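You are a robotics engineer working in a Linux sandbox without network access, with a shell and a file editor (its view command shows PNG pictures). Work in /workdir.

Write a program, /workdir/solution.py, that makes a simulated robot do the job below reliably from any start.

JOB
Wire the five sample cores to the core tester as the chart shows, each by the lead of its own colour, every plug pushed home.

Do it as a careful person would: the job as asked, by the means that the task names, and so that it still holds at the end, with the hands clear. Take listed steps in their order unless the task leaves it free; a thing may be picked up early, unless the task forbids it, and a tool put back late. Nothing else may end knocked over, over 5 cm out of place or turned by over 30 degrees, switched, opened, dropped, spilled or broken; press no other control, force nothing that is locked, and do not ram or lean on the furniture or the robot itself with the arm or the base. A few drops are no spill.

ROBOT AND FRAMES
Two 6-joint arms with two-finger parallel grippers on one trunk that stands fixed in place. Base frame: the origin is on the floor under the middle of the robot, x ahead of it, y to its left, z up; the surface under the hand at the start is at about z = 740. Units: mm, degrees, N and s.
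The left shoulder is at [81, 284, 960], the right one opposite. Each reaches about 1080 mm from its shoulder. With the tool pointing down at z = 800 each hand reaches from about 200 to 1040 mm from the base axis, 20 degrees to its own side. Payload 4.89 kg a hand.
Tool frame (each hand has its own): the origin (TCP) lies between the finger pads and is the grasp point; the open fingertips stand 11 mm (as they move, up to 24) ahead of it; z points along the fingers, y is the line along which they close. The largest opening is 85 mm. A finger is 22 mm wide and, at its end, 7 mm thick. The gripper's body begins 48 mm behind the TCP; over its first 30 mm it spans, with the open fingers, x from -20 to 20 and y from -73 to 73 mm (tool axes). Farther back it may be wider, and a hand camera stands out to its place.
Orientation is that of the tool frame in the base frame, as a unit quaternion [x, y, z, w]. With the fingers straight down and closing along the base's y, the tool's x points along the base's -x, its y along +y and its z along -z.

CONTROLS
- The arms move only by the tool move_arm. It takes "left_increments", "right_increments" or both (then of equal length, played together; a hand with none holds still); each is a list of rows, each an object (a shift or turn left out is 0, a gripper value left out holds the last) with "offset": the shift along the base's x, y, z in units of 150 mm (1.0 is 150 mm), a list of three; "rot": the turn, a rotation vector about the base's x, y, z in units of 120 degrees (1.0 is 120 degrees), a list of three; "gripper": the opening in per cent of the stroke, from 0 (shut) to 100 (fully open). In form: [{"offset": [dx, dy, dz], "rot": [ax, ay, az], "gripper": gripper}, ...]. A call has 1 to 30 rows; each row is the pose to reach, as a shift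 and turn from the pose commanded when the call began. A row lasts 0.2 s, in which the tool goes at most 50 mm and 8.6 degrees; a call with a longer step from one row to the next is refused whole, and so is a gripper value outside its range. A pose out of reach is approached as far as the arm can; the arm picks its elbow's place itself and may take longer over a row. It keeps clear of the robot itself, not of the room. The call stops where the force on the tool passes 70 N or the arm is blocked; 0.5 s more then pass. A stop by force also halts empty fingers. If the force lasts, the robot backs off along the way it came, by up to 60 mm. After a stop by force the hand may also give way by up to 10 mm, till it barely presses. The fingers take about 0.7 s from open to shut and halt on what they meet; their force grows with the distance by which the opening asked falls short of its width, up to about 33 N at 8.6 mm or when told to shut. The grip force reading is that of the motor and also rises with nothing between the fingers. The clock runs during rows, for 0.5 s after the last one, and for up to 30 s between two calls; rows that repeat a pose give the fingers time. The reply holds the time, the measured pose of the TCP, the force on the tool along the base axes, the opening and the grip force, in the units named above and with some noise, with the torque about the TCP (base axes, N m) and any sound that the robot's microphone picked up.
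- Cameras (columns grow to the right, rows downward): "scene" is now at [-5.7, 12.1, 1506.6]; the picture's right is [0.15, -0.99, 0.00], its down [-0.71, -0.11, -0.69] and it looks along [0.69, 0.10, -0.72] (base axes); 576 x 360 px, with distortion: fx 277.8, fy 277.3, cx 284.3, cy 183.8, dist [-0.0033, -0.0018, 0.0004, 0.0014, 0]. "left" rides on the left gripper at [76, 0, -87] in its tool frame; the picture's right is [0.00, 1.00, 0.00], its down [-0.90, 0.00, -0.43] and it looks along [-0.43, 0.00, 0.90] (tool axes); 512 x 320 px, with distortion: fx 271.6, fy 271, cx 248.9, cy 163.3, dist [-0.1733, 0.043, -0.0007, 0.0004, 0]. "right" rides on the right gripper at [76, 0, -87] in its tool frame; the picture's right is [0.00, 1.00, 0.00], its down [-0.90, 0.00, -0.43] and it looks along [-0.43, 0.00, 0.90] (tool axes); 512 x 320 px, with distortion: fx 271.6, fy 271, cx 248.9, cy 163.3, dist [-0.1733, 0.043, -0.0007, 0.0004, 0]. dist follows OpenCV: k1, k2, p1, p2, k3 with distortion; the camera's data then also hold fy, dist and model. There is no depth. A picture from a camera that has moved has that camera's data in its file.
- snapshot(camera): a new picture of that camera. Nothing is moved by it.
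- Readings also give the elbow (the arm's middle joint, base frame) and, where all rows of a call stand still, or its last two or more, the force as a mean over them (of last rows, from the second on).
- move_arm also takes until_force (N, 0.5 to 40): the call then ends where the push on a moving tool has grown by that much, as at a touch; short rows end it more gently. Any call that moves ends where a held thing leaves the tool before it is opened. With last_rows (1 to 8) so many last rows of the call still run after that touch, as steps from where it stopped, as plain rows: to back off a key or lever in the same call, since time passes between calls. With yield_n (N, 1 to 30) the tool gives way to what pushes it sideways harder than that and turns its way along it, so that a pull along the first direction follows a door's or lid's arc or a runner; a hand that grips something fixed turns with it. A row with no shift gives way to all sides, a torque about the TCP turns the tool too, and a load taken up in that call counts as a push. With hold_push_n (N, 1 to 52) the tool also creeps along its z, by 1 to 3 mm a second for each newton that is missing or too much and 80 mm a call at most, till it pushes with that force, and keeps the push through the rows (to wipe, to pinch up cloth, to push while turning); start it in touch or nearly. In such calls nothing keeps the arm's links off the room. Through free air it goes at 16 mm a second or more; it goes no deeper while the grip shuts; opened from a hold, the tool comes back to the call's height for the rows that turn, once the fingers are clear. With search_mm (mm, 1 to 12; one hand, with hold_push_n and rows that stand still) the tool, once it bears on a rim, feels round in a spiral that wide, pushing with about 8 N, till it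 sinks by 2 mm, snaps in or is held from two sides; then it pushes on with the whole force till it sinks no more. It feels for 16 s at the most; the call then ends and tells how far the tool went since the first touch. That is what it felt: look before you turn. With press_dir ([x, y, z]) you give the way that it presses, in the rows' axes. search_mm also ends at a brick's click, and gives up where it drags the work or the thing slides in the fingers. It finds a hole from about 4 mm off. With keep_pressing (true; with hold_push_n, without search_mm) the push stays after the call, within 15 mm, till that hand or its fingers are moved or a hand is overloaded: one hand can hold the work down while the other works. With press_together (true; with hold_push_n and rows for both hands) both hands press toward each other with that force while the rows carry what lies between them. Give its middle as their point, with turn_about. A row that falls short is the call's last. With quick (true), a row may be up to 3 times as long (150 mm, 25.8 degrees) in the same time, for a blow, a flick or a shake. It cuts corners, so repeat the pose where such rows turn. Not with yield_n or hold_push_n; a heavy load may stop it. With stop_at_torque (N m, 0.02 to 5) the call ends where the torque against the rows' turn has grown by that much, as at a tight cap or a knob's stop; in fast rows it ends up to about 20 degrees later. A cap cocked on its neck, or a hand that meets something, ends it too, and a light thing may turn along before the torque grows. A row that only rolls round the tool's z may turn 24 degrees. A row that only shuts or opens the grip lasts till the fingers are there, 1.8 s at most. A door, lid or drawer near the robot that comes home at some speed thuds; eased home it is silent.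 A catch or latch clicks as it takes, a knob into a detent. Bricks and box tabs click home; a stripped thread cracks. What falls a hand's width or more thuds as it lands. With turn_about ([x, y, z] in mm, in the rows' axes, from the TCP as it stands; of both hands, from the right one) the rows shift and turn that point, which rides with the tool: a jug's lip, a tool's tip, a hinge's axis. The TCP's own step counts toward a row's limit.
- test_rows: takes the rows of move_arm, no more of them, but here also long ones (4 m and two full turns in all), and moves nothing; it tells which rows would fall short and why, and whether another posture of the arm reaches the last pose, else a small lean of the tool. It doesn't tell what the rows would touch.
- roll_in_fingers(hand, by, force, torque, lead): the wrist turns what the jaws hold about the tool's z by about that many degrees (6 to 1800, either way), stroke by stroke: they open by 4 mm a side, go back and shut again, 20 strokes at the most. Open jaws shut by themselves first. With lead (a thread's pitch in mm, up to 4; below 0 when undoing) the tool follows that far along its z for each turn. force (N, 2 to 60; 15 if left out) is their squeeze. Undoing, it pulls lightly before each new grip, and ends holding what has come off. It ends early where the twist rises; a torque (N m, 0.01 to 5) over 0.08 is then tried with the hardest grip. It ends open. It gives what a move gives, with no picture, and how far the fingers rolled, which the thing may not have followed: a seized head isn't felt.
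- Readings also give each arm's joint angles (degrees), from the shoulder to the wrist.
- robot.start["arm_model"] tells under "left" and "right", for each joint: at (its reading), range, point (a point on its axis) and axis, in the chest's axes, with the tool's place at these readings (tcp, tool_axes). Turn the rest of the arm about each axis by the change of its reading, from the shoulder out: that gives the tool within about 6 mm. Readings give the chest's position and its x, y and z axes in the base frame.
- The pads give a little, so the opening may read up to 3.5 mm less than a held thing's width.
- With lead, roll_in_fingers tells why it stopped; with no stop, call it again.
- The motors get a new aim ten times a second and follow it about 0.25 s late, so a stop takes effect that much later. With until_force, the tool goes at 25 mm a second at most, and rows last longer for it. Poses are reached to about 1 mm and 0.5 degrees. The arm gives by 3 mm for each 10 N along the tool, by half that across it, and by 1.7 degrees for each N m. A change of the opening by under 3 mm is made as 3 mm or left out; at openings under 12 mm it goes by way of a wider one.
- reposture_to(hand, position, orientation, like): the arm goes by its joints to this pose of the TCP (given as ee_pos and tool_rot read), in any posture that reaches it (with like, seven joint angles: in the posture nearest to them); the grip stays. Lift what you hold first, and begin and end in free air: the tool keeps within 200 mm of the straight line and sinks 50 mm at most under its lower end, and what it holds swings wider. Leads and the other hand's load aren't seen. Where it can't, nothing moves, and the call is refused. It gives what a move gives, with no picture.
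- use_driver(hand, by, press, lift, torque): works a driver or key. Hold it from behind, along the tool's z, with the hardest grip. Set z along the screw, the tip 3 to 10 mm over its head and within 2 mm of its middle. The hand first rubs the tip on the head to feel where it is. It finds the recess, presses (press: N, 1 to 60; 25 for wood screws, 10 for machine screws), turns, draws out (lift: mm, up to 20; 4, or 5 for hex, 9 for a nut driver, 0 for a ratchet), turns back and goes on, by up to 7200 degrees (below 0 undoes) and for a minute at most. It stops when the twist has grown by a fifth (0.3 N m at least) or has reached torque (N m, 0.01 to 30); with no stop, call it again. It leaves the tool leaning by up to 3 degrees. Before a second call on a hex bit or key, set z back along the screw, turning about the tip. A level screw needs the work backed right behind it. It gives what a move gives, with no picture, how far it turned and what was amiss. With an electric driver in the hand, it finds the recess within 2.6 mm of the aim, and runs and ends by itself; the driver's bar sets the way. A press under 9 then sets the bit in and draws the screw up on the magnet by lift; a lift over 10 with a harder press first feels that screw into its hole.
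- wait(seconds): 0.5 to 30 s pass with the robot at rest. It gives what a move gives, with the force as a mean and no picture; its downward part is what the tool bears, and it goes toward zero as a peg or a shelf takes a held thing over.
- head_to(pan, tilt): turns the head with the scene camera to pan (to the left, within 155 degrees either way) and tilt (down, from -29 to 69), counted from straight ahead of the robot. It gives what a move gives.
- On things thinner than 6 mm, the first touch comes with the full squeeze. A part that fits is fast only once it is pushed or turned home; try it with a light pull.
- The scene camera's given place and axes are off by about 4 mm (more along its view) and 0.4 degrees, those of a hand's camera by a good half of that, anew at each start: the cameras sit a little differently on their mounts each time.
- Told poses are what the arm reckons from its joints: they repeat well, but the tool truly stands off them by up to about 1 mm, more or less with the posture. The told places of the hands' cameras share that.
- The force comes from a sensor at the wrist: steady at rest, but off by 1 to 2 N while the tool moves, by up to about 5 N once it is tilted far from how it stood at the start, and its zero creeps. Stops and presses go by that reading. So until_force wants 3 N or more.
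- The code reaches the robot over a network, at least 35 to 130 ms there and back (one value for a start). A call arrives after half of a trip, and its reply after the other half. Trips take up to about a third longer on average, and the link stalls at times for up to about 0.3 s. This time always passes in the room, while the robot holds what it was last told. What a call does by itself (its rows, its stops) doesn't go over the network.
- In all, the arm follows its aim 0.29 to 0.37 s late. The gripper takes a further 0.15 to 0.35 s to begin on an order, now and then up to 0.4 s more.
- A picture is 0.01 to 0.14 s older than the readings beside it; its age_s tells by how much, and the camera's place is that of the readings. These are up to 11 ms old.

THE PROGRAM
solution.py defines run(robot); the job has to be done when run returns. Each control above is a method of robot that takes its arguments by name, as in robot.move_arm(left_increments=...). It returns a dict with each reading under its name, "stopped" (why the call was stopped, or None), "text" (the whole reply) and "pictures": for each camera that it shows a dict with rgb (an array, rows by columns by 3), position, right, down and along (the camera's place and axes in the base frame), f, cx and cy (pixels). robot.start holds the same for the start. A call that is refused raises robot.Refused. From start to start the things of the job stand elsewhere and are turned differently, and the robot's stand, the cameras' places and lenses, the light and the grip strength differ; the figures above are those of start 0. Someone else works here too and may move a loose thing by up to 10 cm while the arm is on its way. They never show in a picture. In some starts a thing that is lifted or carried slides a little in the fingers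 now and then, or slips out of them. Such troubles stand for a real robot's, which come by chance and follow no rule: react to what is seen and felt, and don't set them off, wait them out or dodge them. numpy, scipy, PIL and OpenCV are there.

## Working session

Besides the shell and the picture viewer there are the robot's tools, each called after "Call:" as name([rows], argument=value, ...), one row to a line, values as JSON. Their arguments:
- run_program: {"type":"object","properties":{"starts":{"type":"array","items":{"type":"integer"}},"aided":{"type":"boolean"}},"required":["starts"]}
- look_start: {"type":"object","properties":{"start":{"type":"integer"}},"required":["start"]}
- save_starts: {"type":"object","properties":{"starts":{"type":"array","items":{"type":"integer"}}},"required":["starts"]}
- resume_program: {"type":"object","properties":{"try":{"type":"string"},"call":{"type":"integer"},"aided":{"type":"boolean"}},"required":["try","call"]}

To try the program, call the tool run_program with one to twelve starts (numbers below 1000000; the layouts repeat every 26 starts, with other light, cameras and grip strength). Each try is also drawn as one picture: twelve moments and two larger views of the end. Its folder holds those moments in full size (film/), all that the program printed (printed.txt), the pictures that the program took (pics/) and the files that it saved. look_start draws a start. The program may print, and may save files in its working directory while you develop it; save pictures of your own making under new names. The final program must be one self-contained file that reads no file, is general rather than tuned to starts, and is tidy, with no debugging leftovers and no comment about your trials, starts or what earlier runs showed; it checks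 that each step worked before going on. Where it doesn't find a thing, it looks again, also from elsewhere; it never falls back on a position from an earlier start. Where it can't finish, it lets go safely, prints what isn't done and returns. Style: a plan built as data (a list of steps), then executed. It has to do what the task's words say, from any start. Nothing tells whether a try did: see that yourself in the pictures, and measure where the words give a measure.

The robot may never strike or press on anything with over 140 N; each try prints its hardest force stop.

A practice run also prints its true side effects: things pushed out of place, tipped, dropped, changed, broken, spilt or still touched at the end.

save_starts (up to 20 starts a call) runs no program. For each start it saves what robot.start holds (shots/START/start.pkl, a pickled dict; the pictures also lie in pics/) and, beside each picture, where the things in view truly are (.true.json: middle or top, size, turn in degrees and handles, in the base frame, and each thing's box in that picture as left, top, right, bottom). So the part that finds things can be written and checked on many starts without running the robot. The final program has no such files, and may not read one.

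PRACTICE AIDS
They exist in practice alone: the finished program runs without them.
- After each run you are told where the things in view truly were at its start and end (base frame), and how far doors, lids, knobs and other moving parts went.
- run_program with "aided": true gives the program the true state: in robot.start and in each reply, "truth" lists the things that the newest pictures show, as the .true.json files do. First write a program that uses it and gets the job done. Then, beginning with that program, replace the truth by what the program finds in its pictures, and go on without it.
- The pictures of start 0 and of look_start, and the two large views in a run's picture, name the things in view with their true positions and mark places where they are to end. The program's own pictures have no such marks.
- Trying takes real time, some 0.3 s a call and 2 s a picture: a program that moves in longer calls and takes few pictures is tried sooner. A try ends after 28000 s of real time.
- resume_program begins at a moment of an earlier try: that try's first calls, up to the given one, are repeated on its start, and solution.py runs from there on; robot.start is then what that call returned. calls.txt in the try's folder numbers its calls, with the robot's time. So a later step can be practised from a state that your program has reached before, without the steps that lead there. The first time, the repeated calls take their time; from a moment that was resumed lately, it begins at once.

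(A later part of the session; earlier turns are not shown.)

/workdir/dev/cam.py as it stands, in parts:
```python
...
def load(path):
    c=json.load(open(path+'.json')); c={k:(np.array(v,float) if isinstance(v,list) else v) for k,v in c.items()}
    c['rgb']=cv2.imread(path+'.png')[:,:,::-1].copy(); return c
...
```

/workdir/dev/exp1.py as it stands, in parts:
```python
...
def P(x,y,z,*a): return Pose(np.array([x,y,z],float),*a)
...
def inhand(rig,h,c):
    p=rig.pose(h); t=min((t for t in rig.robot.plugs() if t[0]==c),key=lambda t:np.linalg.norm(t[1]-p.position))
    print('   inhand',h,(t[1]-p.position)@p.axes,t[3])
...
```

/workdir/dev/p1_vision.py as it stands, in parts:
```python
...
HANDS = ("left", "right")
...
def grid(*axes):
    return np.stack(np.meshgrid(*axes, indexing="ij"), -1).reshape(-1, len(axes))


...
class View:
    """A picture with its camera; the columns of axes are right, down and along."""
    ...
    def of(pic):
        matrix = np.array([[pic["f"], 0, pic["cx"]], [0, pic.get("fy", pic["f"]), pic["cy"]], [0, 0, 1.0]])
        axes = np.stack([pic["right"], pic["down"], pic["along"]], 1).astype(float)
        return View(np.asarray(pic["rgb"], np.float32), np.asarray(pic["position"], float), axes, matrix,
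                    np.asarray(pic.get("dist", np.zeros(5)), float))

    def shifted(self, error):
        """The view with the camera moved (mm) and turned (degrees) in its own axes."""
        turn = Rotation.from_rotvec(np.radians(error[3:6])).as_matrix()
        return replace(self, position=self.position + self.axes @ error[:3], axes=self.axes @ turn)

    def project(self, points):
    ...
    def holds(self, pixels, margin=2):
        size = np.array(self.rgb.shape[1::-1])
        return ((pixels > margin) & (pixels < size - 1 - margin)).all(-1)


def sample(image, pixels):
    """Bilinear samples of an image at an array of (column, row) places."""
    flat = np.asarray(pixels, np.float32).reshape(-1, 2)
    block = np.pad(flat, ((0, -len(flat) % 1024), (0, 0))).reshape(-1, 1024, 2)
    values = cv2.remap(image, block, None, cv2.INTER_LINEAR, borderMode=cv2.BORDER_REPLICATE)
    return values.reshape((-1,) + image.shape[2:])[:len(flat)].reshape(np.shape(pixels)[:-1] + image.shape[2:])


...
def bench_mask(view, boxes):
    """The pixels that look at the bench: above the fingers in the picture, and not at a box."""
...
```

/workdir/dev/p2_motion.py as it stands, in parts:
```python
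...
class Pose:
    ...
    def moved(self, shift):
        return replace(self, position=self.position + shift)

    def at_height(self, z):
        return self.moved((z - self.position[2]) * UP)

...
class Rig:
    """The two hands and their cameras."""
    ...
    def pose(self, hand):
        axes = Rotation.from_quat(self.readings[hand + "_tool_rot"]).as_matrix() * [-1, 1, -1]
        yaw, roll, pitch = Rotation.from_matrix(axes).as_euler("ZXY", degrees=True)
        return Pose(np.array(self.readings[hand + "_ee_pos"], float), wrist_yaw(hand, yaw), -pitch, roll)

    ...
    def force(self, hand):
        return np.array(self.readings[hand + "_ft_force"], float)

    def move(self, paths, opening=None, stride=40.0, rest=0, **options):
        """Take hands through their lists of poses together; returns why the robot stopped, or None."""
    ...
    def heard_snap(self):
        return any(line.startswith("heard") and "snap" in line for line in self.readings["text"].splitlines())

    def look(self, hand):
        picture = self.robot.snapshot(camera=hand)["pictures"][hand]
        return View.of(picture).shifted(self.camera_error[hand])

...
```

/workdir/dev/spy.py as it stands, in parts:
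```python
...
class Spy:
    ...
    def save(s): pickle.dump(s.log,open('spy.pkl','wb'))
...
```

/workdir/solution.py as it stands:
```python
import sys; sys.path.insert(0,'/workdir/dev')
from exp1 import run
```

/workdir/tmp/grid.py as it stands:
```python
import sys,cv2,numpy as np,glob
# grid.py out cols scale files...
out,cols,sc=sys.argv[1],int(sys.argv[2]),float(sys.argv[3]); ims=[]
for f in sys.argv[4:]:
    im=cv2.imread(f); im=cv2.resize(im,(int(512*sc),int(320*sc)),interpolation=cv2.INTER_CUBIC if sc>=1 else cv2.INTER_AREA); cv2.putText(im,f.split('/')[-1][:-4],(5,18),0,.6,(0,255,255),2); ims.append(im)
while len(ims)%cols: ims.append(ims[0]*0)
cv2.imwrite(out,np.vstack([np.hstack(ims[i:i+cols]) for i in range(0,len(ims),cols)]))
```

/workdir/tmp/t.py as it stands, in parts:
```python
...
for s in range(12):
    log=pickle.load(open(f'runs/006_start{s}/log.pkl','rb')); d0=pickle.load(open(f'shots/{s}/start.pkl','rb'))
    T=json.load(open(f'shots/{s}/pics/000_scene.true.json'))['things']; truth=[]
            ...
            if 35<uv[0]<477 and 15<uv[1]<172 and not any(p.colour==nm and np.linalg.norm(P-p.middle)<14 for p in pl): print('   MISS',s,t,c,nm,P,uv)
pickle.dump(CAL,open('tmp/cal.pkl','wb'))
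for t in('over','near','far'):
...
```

Call:
run_program(starts=[0,21], aided=true)

```text
start 0: the program crashed; ended at 29 s after 36 calls; force stops 0; side effects: ct grey lead core is still touched; picture: runs/008_start0/film.png
truly, at the start (base frame, mm): grey test lead middle [625.0, -19.0, 742.0]; test plug middle [622.0, 239.0, 746.0], turned 123.0 degrees; test plug middle [629.0, -276.0, 746.0], turned 4.0 degrees; green test lead middle [690.0, 134.0, 743.0]; test plug middle [687.0, 392.0, 746.0], turned 1.0 degrees; test plug middle [692.0, -124.0, 746.0], turned 180.0 degrees; brown test lead middle [788.0, 139.0, 743.0]; test plug middle [857.0, 385.0, 746.0], turned -12.0 degrees; test plug middle [725.0, -108.0, 746.0], turned 176.0 degrees; blue test lead middle [755.0, 110.0, 743.0]; test plug middle [741.0, 367.0, 746.0], turned -177.0 degrees; test plug middle [785.0, -144.0, 746.0], turned 7.0 degrees; black test lead middle [789.0, -12.0, 744.0]; test plug middle [778.0, 225.0, 747.0], turned 11.0 degrees; test plug middle [736.0, -257.0, 746.0], turned 176.0 degrees
truly, at the end (base frame, mm): grey test lead middle [627.0, -20.0, 750.0]; test plug middle [620.0, 235.0, 781.0], turned 5.0 degrees; test plug middle [630.0, -278.0, 747.0], turned 100.0 degrees; green test lead middle [690.0, 134.0, 743.0]; test plug middle [687.0, 392.0, 746.0], turned 1.0 degrees; test plug middle [692.0, -124.0, 746.0], turned 180.0 degrees; brown test lead middle [788.0, 139.0, 743.0]; test plug middle [857.0, 385.0, 746.0], turned -12.0 degrees; test plug middle [725.0, -108.0, 746.0], turned 176.0 degrees; blue test lead middle [755.0, 110.0, 743.0]; test plug middle [741.0, 367.0, 746.0], turned -177.0 degrees; test plug middle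 [785.0, -144.0, 746.0], turned 7.0 degrees; black test lead middle [789.0, -12.0, 744.0]; test plug middle [778.0, 225.0, 747.0], turned 11.0 degrees; test plug middle [736.0, -257.0, 746.0], turned 176.0 degrees
left [ 1.1  0.9  1.8 -0.   0.  -0.1] [873.9 195.8 784.2] 0.1 0.99
right [-1.3 -3.4  3.4 -0.3  0.1 -0.3] [874.6 -75.1 783.4] 0.2 1.00
grey [(array([622., 239., 746.]), 90), (array([ 629., -276.,  746.]), -90)]
   seen [-2.8  2.7  0.5] 1.6 0.85
   seen [-1.  23.2  0.5] 0.0 0.55
   down left #33 [619.9 229.  766.6] F [-0.1 -0.3  0.4] w 26.4  []
   down right #34 [ 628.  -240.4  767.8] F [-0.1  0.4 -0.3] w 26.1  []
   grip left #35 [619.8 229.  766.6] F [-0.2 -1.5  0.2] w 12.9  []
   inhand left [-5.8 -0.4 21.2] 90
   grip right #35 [ 628.3 -239.9  769. ] F [0.2 1.6 2.3] w 0.0  []
   inhand right [-34.1  -0.4  27.7] 100
Traceback (most recent call last):
  File "/workdir/dev/exp1.py", line 88, in run
    wire(rig,boxes,cores,c)
    ~~~~^^^^^^^^^^^^^^^^^^^
  File "/workdir/dev/exp1.py", line 58, in wire
    rig.travel({h:[up[h]] for h in HANDS},stride=20)
    ~~~~~~~~~~^^^^^^^^^^^^^^^^^^^^^^^^^^^^^^^^^^^^^^
  File "<string>", line 474, in travel
exp1.Setback: stopped in row 3 (right hand): the held thing left the tool; the commanded pose is now the measured one

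start 21: the program crashed; ended at 187 s after 158 calls; force stops 0; side effects: none; picture: runs/008_start21/film.png
truly, at the start (base frame, mm): grey test lead middle [624.0, 6.0, 742.0]; test plug middle [606.0, 263.0, 746.0], turned 59.0 degrees; test plug middle [641.0, -252.0, 746.0], turned 7.0 degrees; green test lead middle [649.0, 82.0, 743.0]; test plug middle [644.0, 340.0, 746.0], turned 1.0 degrees; test plug middle [651.0, -176.0, 746.0], turned -180.0 degrees; brown test lead middle [725.0, 2.0, 744.0]; test plug middle [801.0, 243.0, 750.0], turned -15.0 degrees; test plug middle [698.0, -254.0, 746.0], turned 175.0 degrees; blue test lead middle [746.0, 93.0, 743.0]; test plug middle [727.0, 351.0, 746.0], turned 3.0 degrees; test plug middle [762.0, -164.0, 746.0], turned -177.0 degrees; black test lead middle [829.0, 23.0, 743.0]; test plug middle [812.0, 280.0, 746.0], turned 4.0 degrees; test plug middle [846.0, -235.0, 746.0], turned -177.0 degrees
truly, at the end (base frame, mm): grey test lead middle [735.0, 9.0, 756.0]; green test lead middle [765.0, 14.0, 763.0]; test plug middle [863.0, 195.0, 785.0], turned 71.0 degrees; test plug middle [863.0, -159.0, 785.0], turned 102.0 degrees; brown test lead middle [770.0, 95.0, 764.0]; test plug middle [863.0, 237.0, 785.0], turned -90.0 degrees; blue test lead middle [782.0, 79.0, 766.0]; test plug middle [863.0, 279.0, 785.0], turned -88.0 degrees; black test lead middle [829.0, 23.0, 743.0]; test plug middle [812.0, 280.0, 746.0], turned 4.0 degrees; test plug middle [846.0, -235.0, 746.0], turned -177.0 degrees; test chart middle [1116.0, 50.0, 873.0], turned -85.0 degrees
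3.6  []
   [(array([863., 279., 785.]), 0), (array([ 863., -117.,  785.]), 0)]
brown [(array([740., 255., 747.]), 97), (array([ 679., -244.,  747.]), -80)]
   seen [-0.3  2.1 -0.5] -0.6 0.98
   seen [ 0.4  2.3 -0.5] -2.0 0.89
   down left #129 [741.1 245.5 767.2] F [-0.2  1.1  0.8] w 26.8  []
   down right #130 [ 678.  -229.5  767.4] F [-0.6  0.7  0.4] w 26.8  []
   grip left #131 [741.  245.4 767.1] F [0.  1.5 0.7] w 12.8  []
   inhand left [-5.3 -0.  21.7] 90
   grip right #131 [ 677.9 -229.5  767.4] F [-0.7  0.8  0.3] w 12.8  []
   inhand right [-9.8 -1.  23. ] 90
   inhand left [-4.6  0.3 21.7] 90
   inhand right [-10.6  -0.3  23.2] 90
   inhand left [-4.6  0.1 22.6] 91
   probe left #140 [842.2 236.8 805.3] F [-3.1  2.4 -0.4] w 12.8  []
    depth 5.7
   push left #141 [854.1 236.8 805.9] F [-23.1   5.3   2.5] w 12.8  ['heard: snap']
    depth 17.6
   inhand left [-4.9  0.1 22.2] 90
   inhand right [-9.3 -1.5 23. ] 90
   probe right #144 [836.5   9.9 804.5] F [0.5 0.6 0.8] w 12.8 stopped in row 1 (right hand): the force on the tool changed by as much as was asked; the  []
    depth 0.2
   search right #146 [853.4  10.5 806.7] F [-2.5  0.  -0.2] w 12.8 stopped in row 4 (right hand): it sank and bears again, or is held from two sides; the com ['heard: snap']
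time_s: 175.2
left_ee_pos: [854.1, 236.8, 805.9]
left_tool_rot: [0.002, 0.996, 0.004, 0.093]
left_ft_force: [-0.6, 1.0, 0.1]
left_mean force: [0.42, 0.56, -0.79]
left_moment: [-0.05, -0.07, -0.03]
left_width: 12.8
left_gripper_force: 35.6
left_joint angles: [3.9, 50.5, 0.0, 71.1, 132.2, 91.2, 3.5]
l
    depth 17.1
   inhand right [-8.5 -1.  22.2] 89
   open left #148 [854.1 236.8 805.9] F [-0.3  0.3 -0.1] w 23.6  []
   open right #148 [853.3  10.5 806.7] F [-1.1 -0.1  0.5] w 23.6  []
   [(array([863., 237., 785.]), 0), (array([863.,   9., 785.]), 0)]
black [(array([812., 280., 746.]), 92), (array([ 846., -235.,  746.]), -85)]
Traceback (most recent call last):
  File "/workdir/dev/exp1.py", line 88, in run
    wire(rig,boxes,cores,c)
    ~~~~^^^^^^^^^^^^^^^^^^^
  File "/workdir/dev/exp1.py", line 49, in wire
    p=min(pl,key=lambda p:np.linalg.norm(p.middle-t[1])); print('   seen',p.middle-t[1],'%.1f %.2f'%(wrap(yaw_of(p.axis)-t[2]),p.score))
ValueError: min() iterable argument is empty
```

```bash
cd /workdir; head -90 runs/008_start21/printed.txt | cut -c1-170 | grep -v '^left_\|^time_s'; ls runs/008_start21/pics | grep png | tr '\n' ' '; ls runs/008_start0/pics | grep png | tr '\n' ' '
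```

```text
left [-3.   2.   0.7  0.1 -0.1 -0.1] [874.6 194.6 785.4] -0.2 0.99
right [ 0.3 -2.5 -0.4  0.  -0.2 -0.1] [874.6 -74.2 784.2] 0.1 1.00
grey [(array([606., 263., 746.]), 92), (array([ 641., -252.,  746.]), -88)]
   seen [-0.2  4.1  0.5] 0.3 0.65
   seen [1.1 2.  0.5] 1.4 0.76
   down left #33 [606.1 255.1 767. ] F [-0.2  0.5  0.5] w 25.6  []
   down right #34 [ 641.5 -237.8  767.7] F [-0.9  0.3  0.6] w 26.4  []
   grip left #35 [606.3 255.1 767.2] F [0.1 0.4 1. ] w 12.8  []
   inhand left [-3.4 -0.1 22.4] 90
   grip right #35 [ 641.4 -237.8  767.7] F [-0.8  0.1  0.4] w 12.8  []
   inhand right [-9.6 -0.4 23.2] 90
   inhand left [-4.2  0.2 21.6] 90
   inhand right [-8.6 -0.7 23.3] 90
   inhand left [-3.7 -0.2 22.2] 91
   probe left #44 [842.9 111.5 805.8] F [ 0.5  0.7 -0.4] w 12.8  []
    depth 6.8
   push left #45 [856.4 111.4 805.1] F [-20.8   1.4   1.8] w 12.8  ['heard: snap']
    depth 20.3
   inhand left [-2.8 -0.3 21. ] 90
   inhand right [-7.7 -0.7 23.4] 90
   probe right #48 [837.2 -74.8 804. ] F [0.3 0.2 0.1] w 12.8 stopped in row 1 (right hand): the force on the tool changed by as much as was asked; the  []
    depth 0.8
   search right #50 [854.8 -74.5 808. ] F [-1.7 -0.5  0.4] w 12.8 stopped in row 4 (right hand): it sank and bears again, or is held from two sides; the com ['heard: snap
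l
    depth 18.4
   inhand right [-7.  -0.9 23.4] 90
   open left #52 [856.4 111.4 805.1] F [ 0.   0.2 -0.7] w 24.4  []
   open right #52 [854.8 -74.5 808. ] F [-0.5  0.1 -0.1] w 23.6  []
   [(array([863., 111., 785.]), 0), (array([863., -75., 785.]), 0)]
green [(array([645., 340., 747.]), 92), (array([ 652., -175.,  747.]), -88)]
   seen [ 0.3  1.9 -0.5] -1.7 1.00
   seen [ 0.5  2.1 -0.5] -0.8 0.98
   down left #65 [645.4 329.8 767.5] F [0.6 0.9 0.5] w 24.4  []
   down right #66 [ 652.  -159.9  767.5] F [-0.3  0.2  0.3] w 26.4  []
   grip left #67 [645.3 329.7 767.6] F [0.5 0.7 0.3] w 12.8  []
   inhand left [-5.7  0.2 22.3] 90
   grip right #67 [ 652.  -159.9  767.4] F [-0.2  0.4  0.7] w 12.8  []
   inhand right [-10.5  -0.6  23.1] 90
   inhand left [-5.5  0.4 22.1] 90
   inhand right [-10.8  -0.9  23.1] 90
   inhand left [-5.4 -0.6 22.8] 90
   probe left #76 [842.4 195.2 806.1] F [-2.4 -0.1  1. ] w 12.8  []
    depth 6.0
   push left #77 [854.5 195.1 805.3] F [-20.6   2.8   2.9] w 12.8  ['heard: snap']
    depth 18.1
   inhand left [-4.6 -0.  21.5] 90
   inhand right [-10.   -0.7  23.4] 90
   probe right #80 [ 836.9 -157.8  805.4] F [0.  0.1 2.3] w 12.8 stopped in row 1 (right hand): the force on the tool changed by as much as was asked; the  []
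    depth 0.3
   search right #82 [ 853.4 -157.3  808.1] F [-1.8  0.   0.2] w 12.8 stopped in row 4 (right hand): it sank and bears again, or is held from two sides; the com ['heard: s
l
    depth 16.8
   inhand right [-8.6 -1.3 23.5] 90
   open left #84 [854.5 195.1 805.3] F [ 0.3  0.7 -0.2] w 24.4  []
   open right #84 [ 853.3 -157.3  808.2] F [-0.4  0.4  0.4] w 23.6  []
   [(array([863., 195., 785.]), 0), (array([ 863., -159.,  785.]), 0)]
blue [(array([727., 351., 746.]), 92), (array([ 762., -164.,  746.]), -85)]
   seen [-0.   1.9  0.5] -0.5 1.00
   seen [0.4 2.3 0.5] -0.4 0.98
   down left #97 [727.5 340.9 767.7] F [0.3 0.7 0.5] w 24.4  []
   down right #98 [ 761.6 -149.8  767.5] F [-0.5  0.2  0.8] w 26.4  []
   grip left #99 [727.5 340.8 767.7] F [0.3 0.6 0.6] w 12.8  []
   inhand left [-5.6  0.2 22.4] 90
   grip right #99 [ 761.5 -149.8  767.3] F [-0.5  0.2  0.5] w 12.8  []
   inhand right [-9.6 -0.7 22.8] 90
   inhand left [-4.9  0.1 22.1] 90
   inhand right [-9.8 -0.1 23.5] 90
   inhand left [-4.5 -0.2 22.9] 90
   probe left #108 [842.7 278.9 806.3] F [-2.7 -0.3  0.3] w 12.8  []
    depth 6.1
   push left #109 [854.  278.9 806. ] F [-23.7   2.7   3. ] w 12.8  ['heard: snap']
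    depth 17.4
000_left.png 000_right.png 000_scene.png 002_left.png 003_right.png 005_left.png 006_right.png 009_left.png 010_right.png 012_left.png 013_right.png 015_left.png 016_right.png 019_left.png 020_right.png 022_left.png 023_right.png 026_left.png 027_right.png 029_left.png 030_right.png 031_scene.png 033_left.png 034_right.png 042_left.png 043_right.png 046_scene.png 049_left.png 053_left.png 054_right.png 056_right.png 059_right.png 064_left.png 065_right.png 067_left.png 068_right.png 069_scene.png 071_left.png 072_right.png 080_left.png 081_right.png 084_scene.png 087_left.png 091_left.png 092_right.png 094_right.png 097_right.png 102_left.png 103_right.png 105_left.png 106_right.png 107_scene.png 109_left.png 110_right.png 118_left.png 119_right.png 122_scene.png 125_left.png 129_left.png 130_right.png 132_right.png 135_right.png 139_left.png 140_right.png 142_left.png 143_right.png 144_scene.png 146_left.png 147_right.png 154_left.png 155_right.png 158_scene.png 161_left.png 164_left.png 165_right.png 168_right.png 170_right.png 175_left.png 176_right.png 178_left.png 179_right.png 180_scene.png 182_left.png 000_left.png 000_right.png 000_scene.png 002_left.png 003_right.png 005_left.png 006_right.png 009_left.png 010_right.png 012_left.png 013_right.png 015_left.png 016_right.png 018_left.png 019_right.png 022_left.png 023_right.png 025_left.png 026_right.png 028_left.png 029_right.png 030_scene.png 032_left.png 033_right.png 
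```

View /workdir/runs/008_start21/film.png

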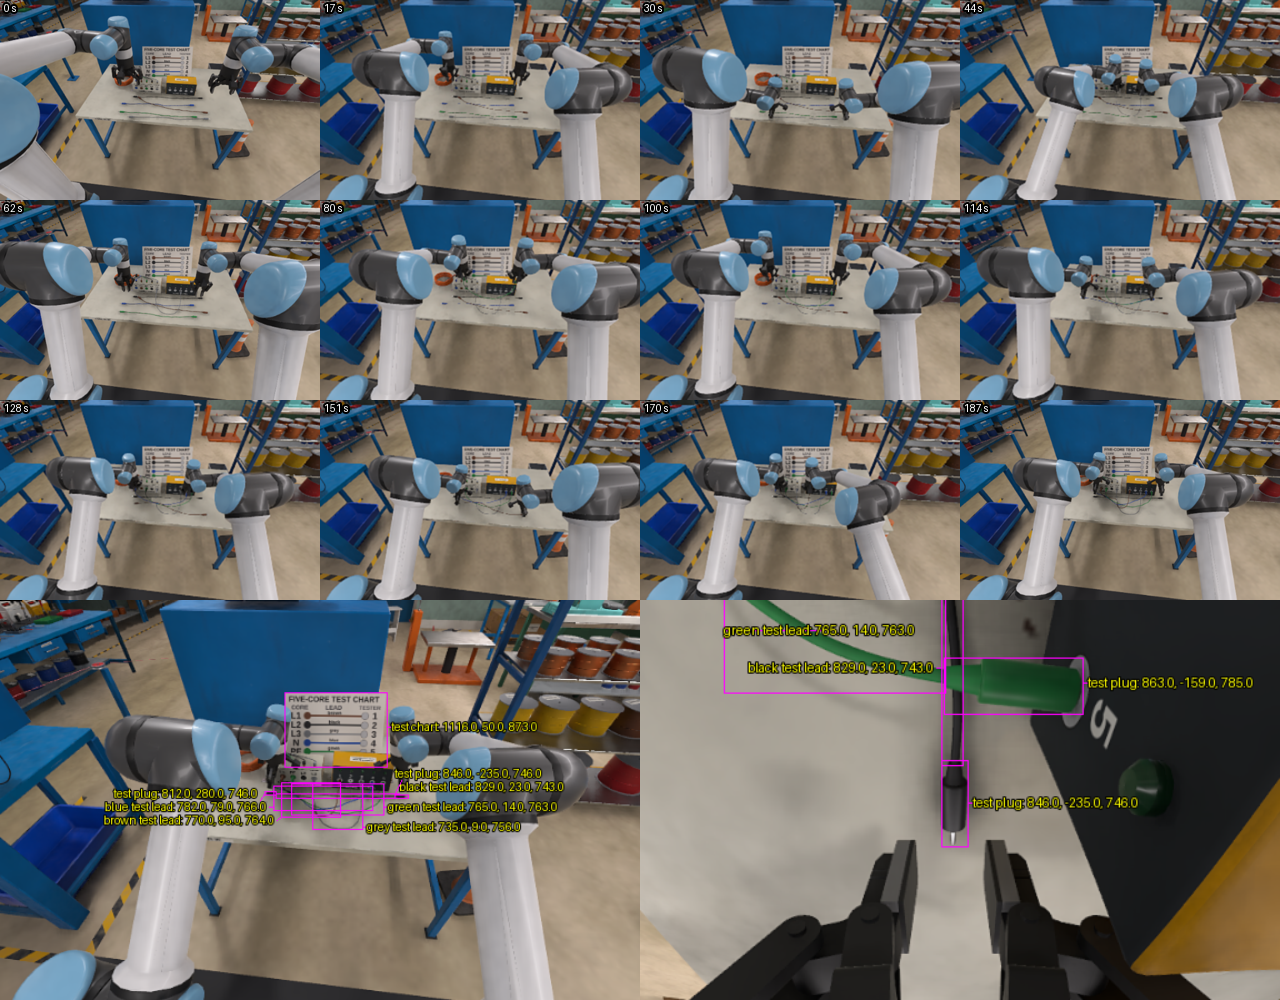

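```bash
cd /workdir && r=runs/008_start21/pics; python tmp/grid.py tmp/a.png 3 1.25 runs/008_start0/pics/{032_left,033_right}.png $r/{033_left,034_right,182_left,042_left,054_right,056_right,059_right,175_left,176_right,178_left}.png; python - <<'E'
import pickle,sys,numpy as np
sys.path.insert(0,'dev')
from exp1 import *
L=pickle.load(open('runs/008_start21/spy.pkl','rb'))
for e in L[42:53]+L[77:84]:
    r=e['reply']
    if e['name']!='move_arm': continue
    rig=Rig.__new__(Rig); rig.readings=r
    print(e['n'],r['time_s'],[(rig.pose(h).position,rig.pose(h).angles) for h in HANDS])
print(L[49]['reply']['text'][-900:])
E
```

```text
44 41.6 [(array([842.9, 111.5, 805.8]), array([-0.6, 11.9, -0.3])), (array([824.1, -74.3, 804.9]), array([ 0.3, 11.8, -0. ]))]
45 44.1 [(array([856.4, 111.4, 805.1]), array([-0.5, 10.7, -0.1])), (array([823.7, -74.4, 805.3]), array([ 0.3, 11.8, -0. ]))]
48 45.8 [(array([856.4, 111.4, 805.1]), array([-0.5, 10.7, -0.2])), (array([837.2, -74.8, 804. ]), array([ 0.2, 12.1, -0.1]))]
50 54.0 [(array([856.4, 111.4, 805.1]), array([-0.5, 10.7, -0.2])), (array([854.8, -74.5, 808. ]), array([-0.3,  2.9,  1.2]))]
52 56.2 [(array([856.4, 111.4, 805.1]), array([-0.5, 10.7, -0.2])), (array([854.8, -74.5, 808. ]), array([-0.2,  3. ,  1.3]))]
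53 57.3 [(array([851.3, 111.8, 874.1]), array([-0.5, 10.7, -0.2])), (array([850.3, -74.2, 877.7]), array([-0.2,  3. ,  1.3]))]
80 89.0 [(array([854.5, 195.1, 805.3]), array([ 0.1, 10.7, -0.2])), (array([ 836.9, -157.8,  805.4]), array([-0.1, 11.9,  0.2]))]
82 94.8 [(array([854.5, 195.1, 805.3]), array([ 0.1, 10.8, -0.2])), (array([ 853.4, -157.3,  808.1]), array([-0.4,  2.4, -0.8]))]
84 97.0 [(array([854.5, 195.1, 805.3]), array([ 0.1, 10.8, -0.2])), (array([ 853.3, -157.3,  808.2]), array([-0.4,  2.4, -0.8]))]
, -1.15]
left_moment: [-0.01, 0.01, 0.0]
left_width: 12.8
left_gripper_force: 36.5
left_joint angles: [12.8, 55.8, 0.0, 60.6, 126.9, 92.1, 12.1]
left_elbow: [400.9, 336.1, 1199.0]
right_ee_pos: [854.8, -74.5, 808.0]
right_tool_rot: [0.003, 1.0, 0.01, 0.025]
right_ft_force: [-1.7, -0.5, 0.4]
right_mean force: [-10.08, -0.66, 1.44]
right_moment: [0.02, -0.11, 0.01]
right_width: 12.8
right_gripper_force: 35.3
right_joint angles: [14.5, 60.7, 0.0, 47.7, 111.5, 89.6, 14.7]
right_elbow: [417.1, -320.2, 1167.9]
right joints allow a turn about the tool's z of: [160.0, -190.0]
the right tool went since the first touch: [14.3, -0.4, 3.8]
chest position: [0.2, -0.1, 960.0]
chest axes: [[1.0, 0.0, 0.0], [0.0, 1.0, 0.0], [0.0, 0.0, 1.0]]
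head pan, tilt: [6.2, 44.1]
heard: snap
stopped in row 4 (right hand): it sank and bears again, or is held from two sides; the commanded pose is now the measured one
```

View /workdir/tmp/a.png

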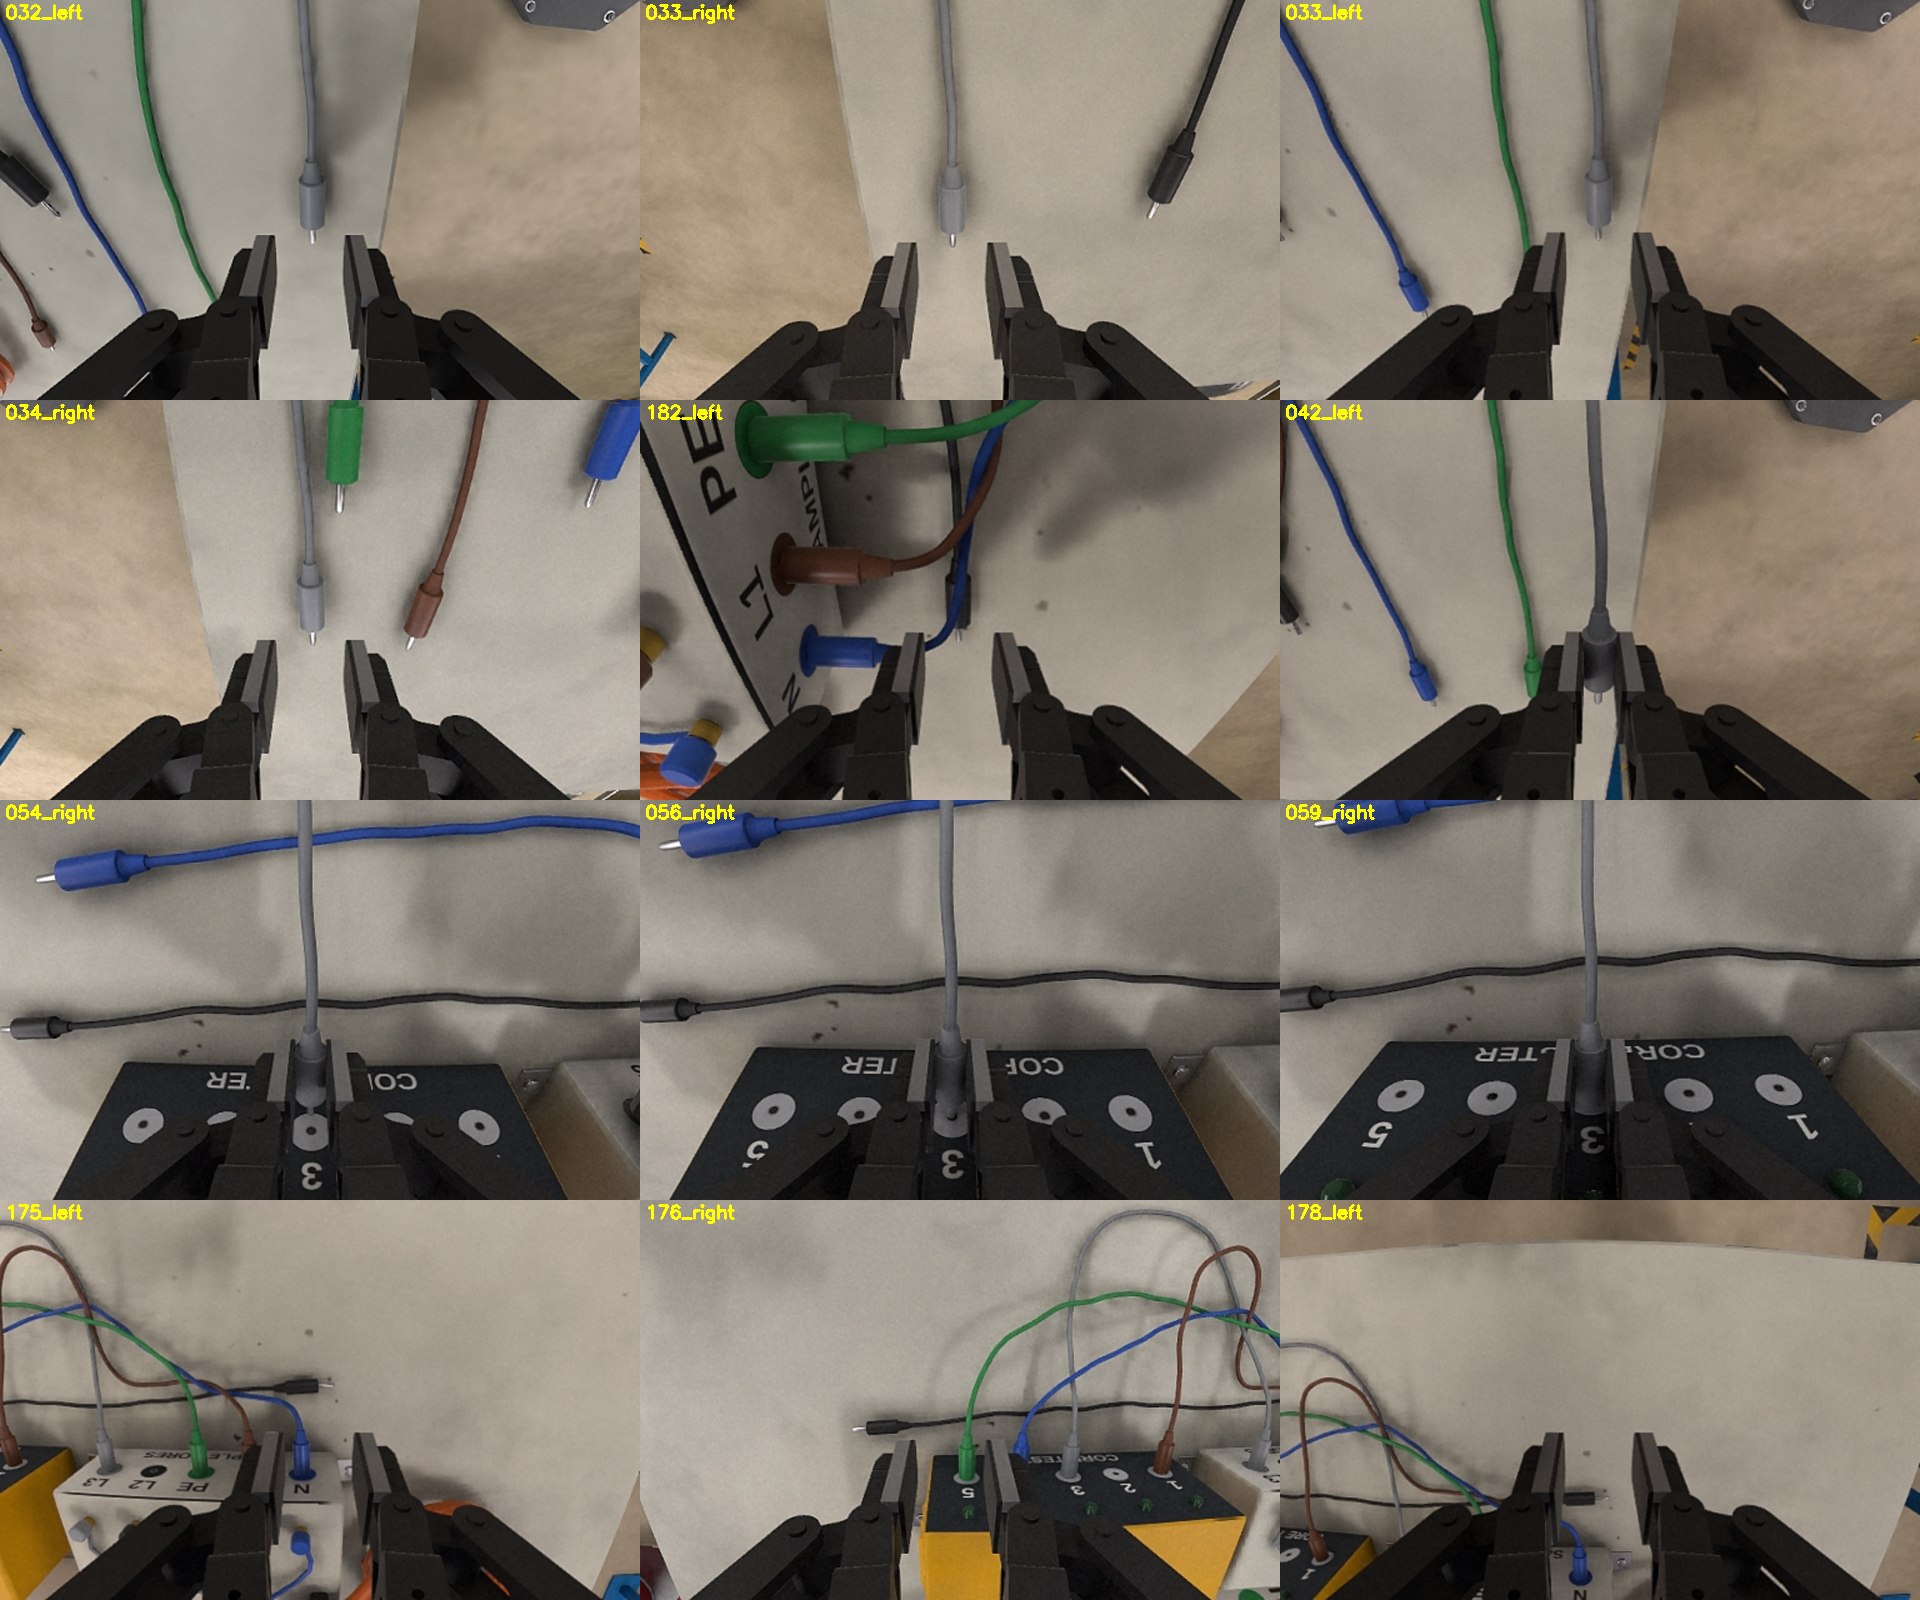

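```bash
cd /workdir && cat > tmp/crop.py <<'E'
import sys,cv2,numpy as np
# crop.py out cols scale x0 y0 x1 y1 files...
out,cols,sc=sys.argv[1],int(sys.argv[2]),float(sys.argv[3]); x0,y0,x1,y1=map(int,sys.argv[4:8]); ims=[]
for f in sys.argv[8:]:
    im=cv2.resize(cv2.imread(f)[y0:y1,x0:x1],None,fx=sc,fy=sc,interpolation=cv2.INTER_CUBIC); im=(255*(im/255.)**0.7).astype(np.uint8); cv2.putText(im,f.split('/')[-1][:-4],(5,18),0,.6,(0,255,255),2); ims.append(im)
while len(ims)%cols: ims.append(ims[0]*0)
cv2.imwrite(out,np.vstack([np.hstack(ims[i:i+cols]) for i in range(0,len(ims),cols)]))
E
r=runs/008_start21/pics; python tmp/crop.py tmp/a.png 6 4.5 218 165 288 285 $r/{043_right,054_right,056_right,059_right,081_right,092_right,094_right,097_right,042_left,049_left,053_left,161_left}.png
```

```text
(no output)
```

View /workdir/tmp/a.png

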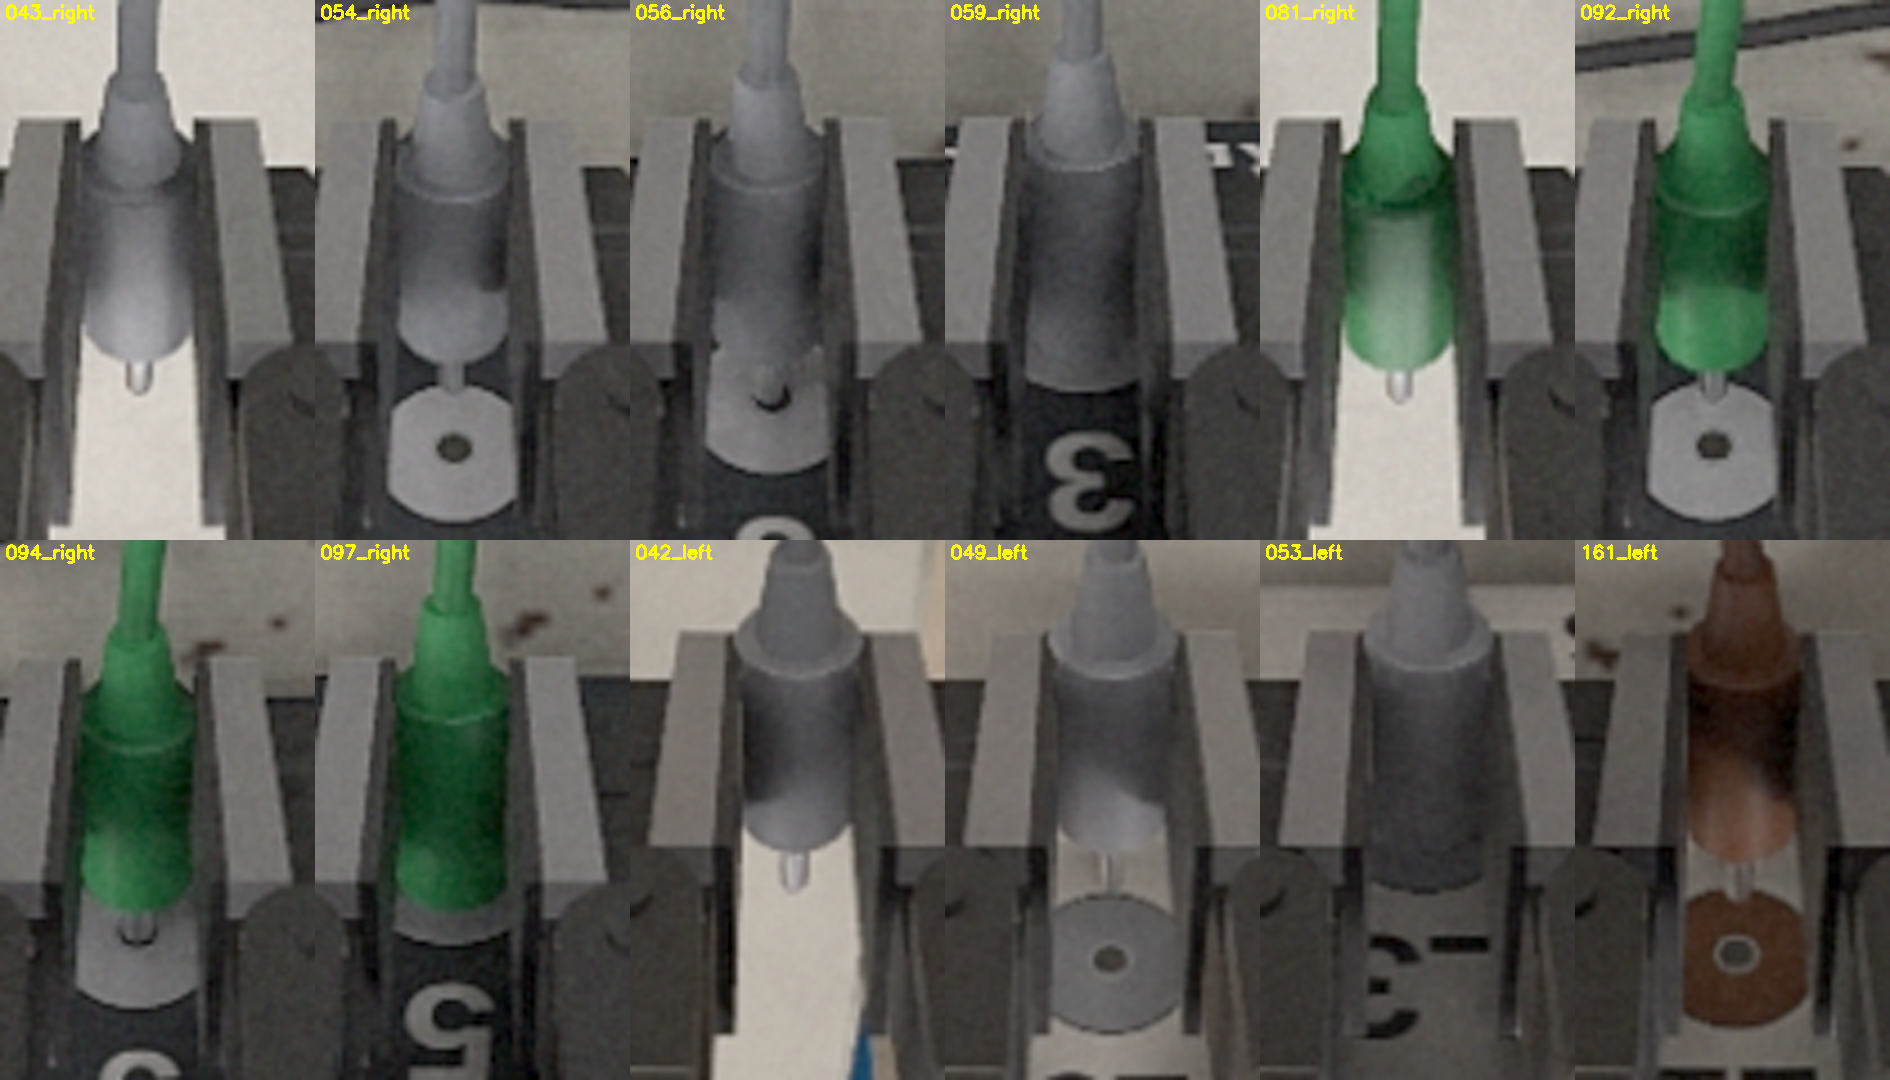

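```bash
cd /workdir && cat > dev/exp2.py <<'E'
from exp1 import *
def run(robot):
    spy=Spy(robot); rig=Rig(spy); h='right'
    pre=P(824+6,-74.4,805.2,0,12); X=np.array([1.,0,0])
    try:
        for dy,dz in [(0,0),(0,1),(0,2),(0,3),(0,-1),(0,-2),(1,.5),(2,.5),(3,.5),(-1,.5),(-2,.5),(-3,.5),(0,4),(0,-3)]:
            p=pre.moved(np.array([0,dy,dz]))
            rig.move({h:[p]}); rig.move({h:[p]}); a=rig.pose(h).position-pre.position
            st=rig.move({h:[p.moved(13*X)]},until_force=14)
            q=rig.pose(h); print((dy,dz),'from',a,'to',q.position-pre.position,q.angles,'F',rig.force(h),'STOP' if st else '', rig.heard_snap())
            st=rig.move({h:[q.at_height(p.position[2]).moved((pre.position[0]-q.position[0])*X)]},stride=4)
            if st: print(st)
        inhand(rig,h,'grey'); rig.look(h)
        h='left'; pre=P(824+6,111.2,806,0,12)
        rig.move({h:[pre]}); rig.move({h:[pre]})
        for d in (8,10,12,14,16,18,20,22,24,26,28):
            rig.move({h:[rig.pose(h).moved((2 if d>8 else 8)*X)]},rest=2); print(d,rig.pose(h).position-pre.position,rig.force(h),rig.heard_snap())
    finally: spy.save()
E
sed -i 's/exp1/exp2/' solution.py; sed -n 40,45p runs/008_start21/calls.txt
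```

```text
40 37.0 s snapshot
41 39.0 s move_arm
42 40.0 s move_arm
43 40.0 s snapshot
44 41.6 s move_arm
45 44.1 s move_arm
```

Call:
resume_program(try="008_start21", call=42, aided=true)

```text
start 21: the program ran to its end; ended at 121 s after 70 calls; force stops 0; side effects: ct grey lead core is still touched; ct grey lead channel is still touched; picture: runs/009_start21/film.png
truly, at the start (base frame, mm): grey test lead middle [624.0, 6.0, 742.0]; test plug middle [606.0, 263.0, 746.0], turned 59.0 degrees; test plug middle [641.0, -252.0, 746.0], turned 7.0 degrees; green test lead middle [649.0, 82.0, 743.0]; test plug middle [644.0, 340.0, 746.0], turned 1.0 degrees; test plug middle [651.0, -176.0, 746.0], turned -180.0 degrees; brown test lead middle [725.0, 2.0, 744.0]; test plug middle [801.0, 243.0, 750.0], turned -15.0 degrees; test plug middle [698.0, -254.0, 746.0], turned 175.0 degrees; blue test lead middle [746.0, 93.0, 743.0]; test plug middle [727.0, 351.0, 746.0], turned 3.0 degrees; test plug middle [762.0, -164.0, 746.0], turned -177.0 degrees; black test lead middle [829.0, 23.0, 743.0]; test plug middle [812.0, 280.0, 746.0], turned 4.0 degrees; test plug middle [846.0, -235.0, 746.0], turned -177.0 degrees
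truly, at the end (base frame, mm): grey test lead middle [724.0, 13.0, 758.0]; test plug middle [863.0, 111.0, 785.0], turned -81.0 degrees; test plug middle [843.0, -76.0, 781.0], turned -167.0 degrees; green test lead middle [644.0, 82.0, 742.0]; test plug middle [645.0, 340.0, 747.0], turned 11.0 degrees; test plug middle [652.0, -175.0, 747.0], turned 50.0 degrees; brown test lead middle [725.0, 2.0, 744.0]; test plug middle [801.0, 243.0, 750.0], turned -15.0 degrees; test plug middle [698.0, -254.0, 746.0], turned 175.0 degrees; blue test lead middle [746.0, 93.0, 743.0]; test plug middle [727.0, 351.0, 746.0], turned 3.0 degrees; test plug middle [762.0, -164.0, 746.0], turned -177.0 degrees; black test lead middle [829.0, 23.0, 743.0]; test plug middle [812.0, 280.0, 746.0], turned 4.0 degrees; test plug middle [846.0, -235.0, 746.0], turned -177.0 degrees; test chart middle [1116.0, 50.0, 873.0], turned -85.0 degrees
(0, 0) from [ 0.3 -0.3 -0.6] to [11.2  0.7  0.4] [ 0.1 11.3 -0.1] F [-6.9  0.   1.1]  False
(0, 1) from [-0.7  0.8  0.8] to [12.3  0.5  0.2] [ 0.2 11.8  0.1] F [-3.1  1.8  0.2]  False
(0, 2) from [-0.2  0.7  1.6] to [11.   0.3  1.3] [ 0.1 11.7 -0. ] F [-6.   0.3  0.4]  False
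(0, 3) from [-0.1 -0.3  3.2] to [11.2  0.2  2.8] [ 0.1 11.5 -0. ] F [-6.7  0.2  1.2]  False
(0, -1) from [-0.8  0.6 -1.2] to [ 6.6  0.2 -1.1] [-0.1 11.4 -0.3] F [-1.6 -0.1 -0.4] STOP False
(0, -2) from [ 0.1  0.5 -1.9] to [ 6.6  0.3 -2.5] [-0.1 11.7 -0.2] F [-1.6  0.  -0.3] STOP False
(1, 0.5) from [0.1 1.3 0.4] to [11.4  0.4  0.8] [ 0.2 11.8 -0.3] F [-6.3 -1.9  2.2]  False
(2, 0.5) from [0.1 2.3 0.2] to [11.2  0.7  0.5] [-0.3 11.8  0. ] F [-6.2 -2.6  1.2]  False
(3, 0.5) from [0.  3.5 1.1] to [8.  1.5 0.2] [-0.4 12.  -0.4] F [ 0.  -1.3  0.2] STOP False
(-1, 0.5) from [-0.3 -1.1  0.7] to [12.7  0.4 -0.1] [-0.1 12.2  0.4] F [-2.6  1.8  0.4]  False
(-2, 0.5) from [-0.3 -1.6 -0.3] to [11.3 -0.2  0. ] [ 0.3 11.8 -0. ] F [-6.8  4.7  0.1]  False
(-3, 0.5) from [-0.1 -2.6  0.2] to [ 6.6 -3.  -0.1] [-0.1 11.8 -0.2] F [-2.   0.5 -0.4] STOP False
(0, 4) from [-0.8 -0.1  3.7] to [7.  0.3 4.1] [ 0.2 11.9 -0. ] F [-1.9 -0.2 -0.5] STOP False
(0, -3) from [-0.1  0.2 -3.3] to [ 7.1 -0.2 -3. ] [ 0.1 11.7 -0.1] F [-1.4 -0.1  0.2] STOP False
   inhand right [-7.7 -0.5 23.2] 95
8 [7.9 0.8 0.2] [ 0.1  0.2 -0.3] False
10 [10.1  0.  -0.1] [ 0.3  0.1 -0.4] False
12 [12.5  0.2 -0.1] [ 0.2  0.4 -0.5] False
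14 [13.5 -0.1 -0.7] [-1.8 -1.6 -1.8] False
16 [14.8  0.  -0.8] [-3.7 -0.8 -1.1] False
18 [16.1  0.  -0.7] [-5.8 -0.7 -0.3] False
20 [18.8  0.  -0.7] [-4.6 -1.4 -1.8] False
22 [19.6 -0.1 -0.6] [-8.2 -0.2 -1. ] False
24 [20.6  0.  -0.5] [-11.5   0.   -0.5] False
26 [24.  -0.1 -0.4] [-8.3 -0.5 -1.6] True
28 [25.3 -0.1 -0.5] [-8.8 -0.4 -1.5] False
```

```bash
cd /workdir
cat > tmp/mos.py <<'E'
import sys,pickle; sys.path.insert(0,'dev')
from p1_vision import *
CAL=pickle.load(open('tmp/cal.pkl','rb')); ims=[]
for s in range(12):
    log=pickle.load(open(f'runs/006_start{s}/log.pkl','rb')); err,boxes,truth=CAL[s]
    yc=np.mean([b.middle[1] for b in boxes.values()])
    xs=np.arange(920,550,-1.);ys=np.arange(yc+470,yc-470,-1.); G=grid(xs,ys,[743]).reshape(len(xs),len(ys),3)
    acc=np.zeros(G.shape);W=np.zeros(G.shape[:2])+1e-20
    for t,c,r in log:
        if t not in('over','near','far'): continue
        v=View.of(r['pictures'][c]).shifted(err[c]); uv=v.project(G); m=bench_mask(v,boxes.values()).astype(np.float32)
        w=sample(m,uv)*v.holds(uv)*(300/np.linalg.norm(G-v.position,axis=-1))**30
        acc+=w[...,None]*sample(v.rgb,uv)/np.median(v.rgb[m>0],axis=0)*190; W+=w
    im=np.clip(acc/W[...,None],0,255).astype(np.uint8)[:,:,::-1].copy()
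    for b in boxes.values():
        y=int(ys[0]-b.middle[1]); cv2.rectangle(im,(y-112,0),(y+112,45),(0,160,255),-1)
    cv2.putText(im,str(s),(5,30),0,1,(0,0,255),2); ims.append(im[:,:940])
cv2.imwrite('tmp/a.png',np.vstack([np.hstack(ims[i:i+2]) for i in range(0,12,2)])[::1])
E
python tmp/mos.py && python -c "
import cv2; im=cv2.imread('tmp/a.png'); cv2.imwrite('tmp/a.png',cv2.resize(im,None,fx=.85,fy=.85,interpolation=cv2.INTER_AREA))"
```

```text
(no output)
```

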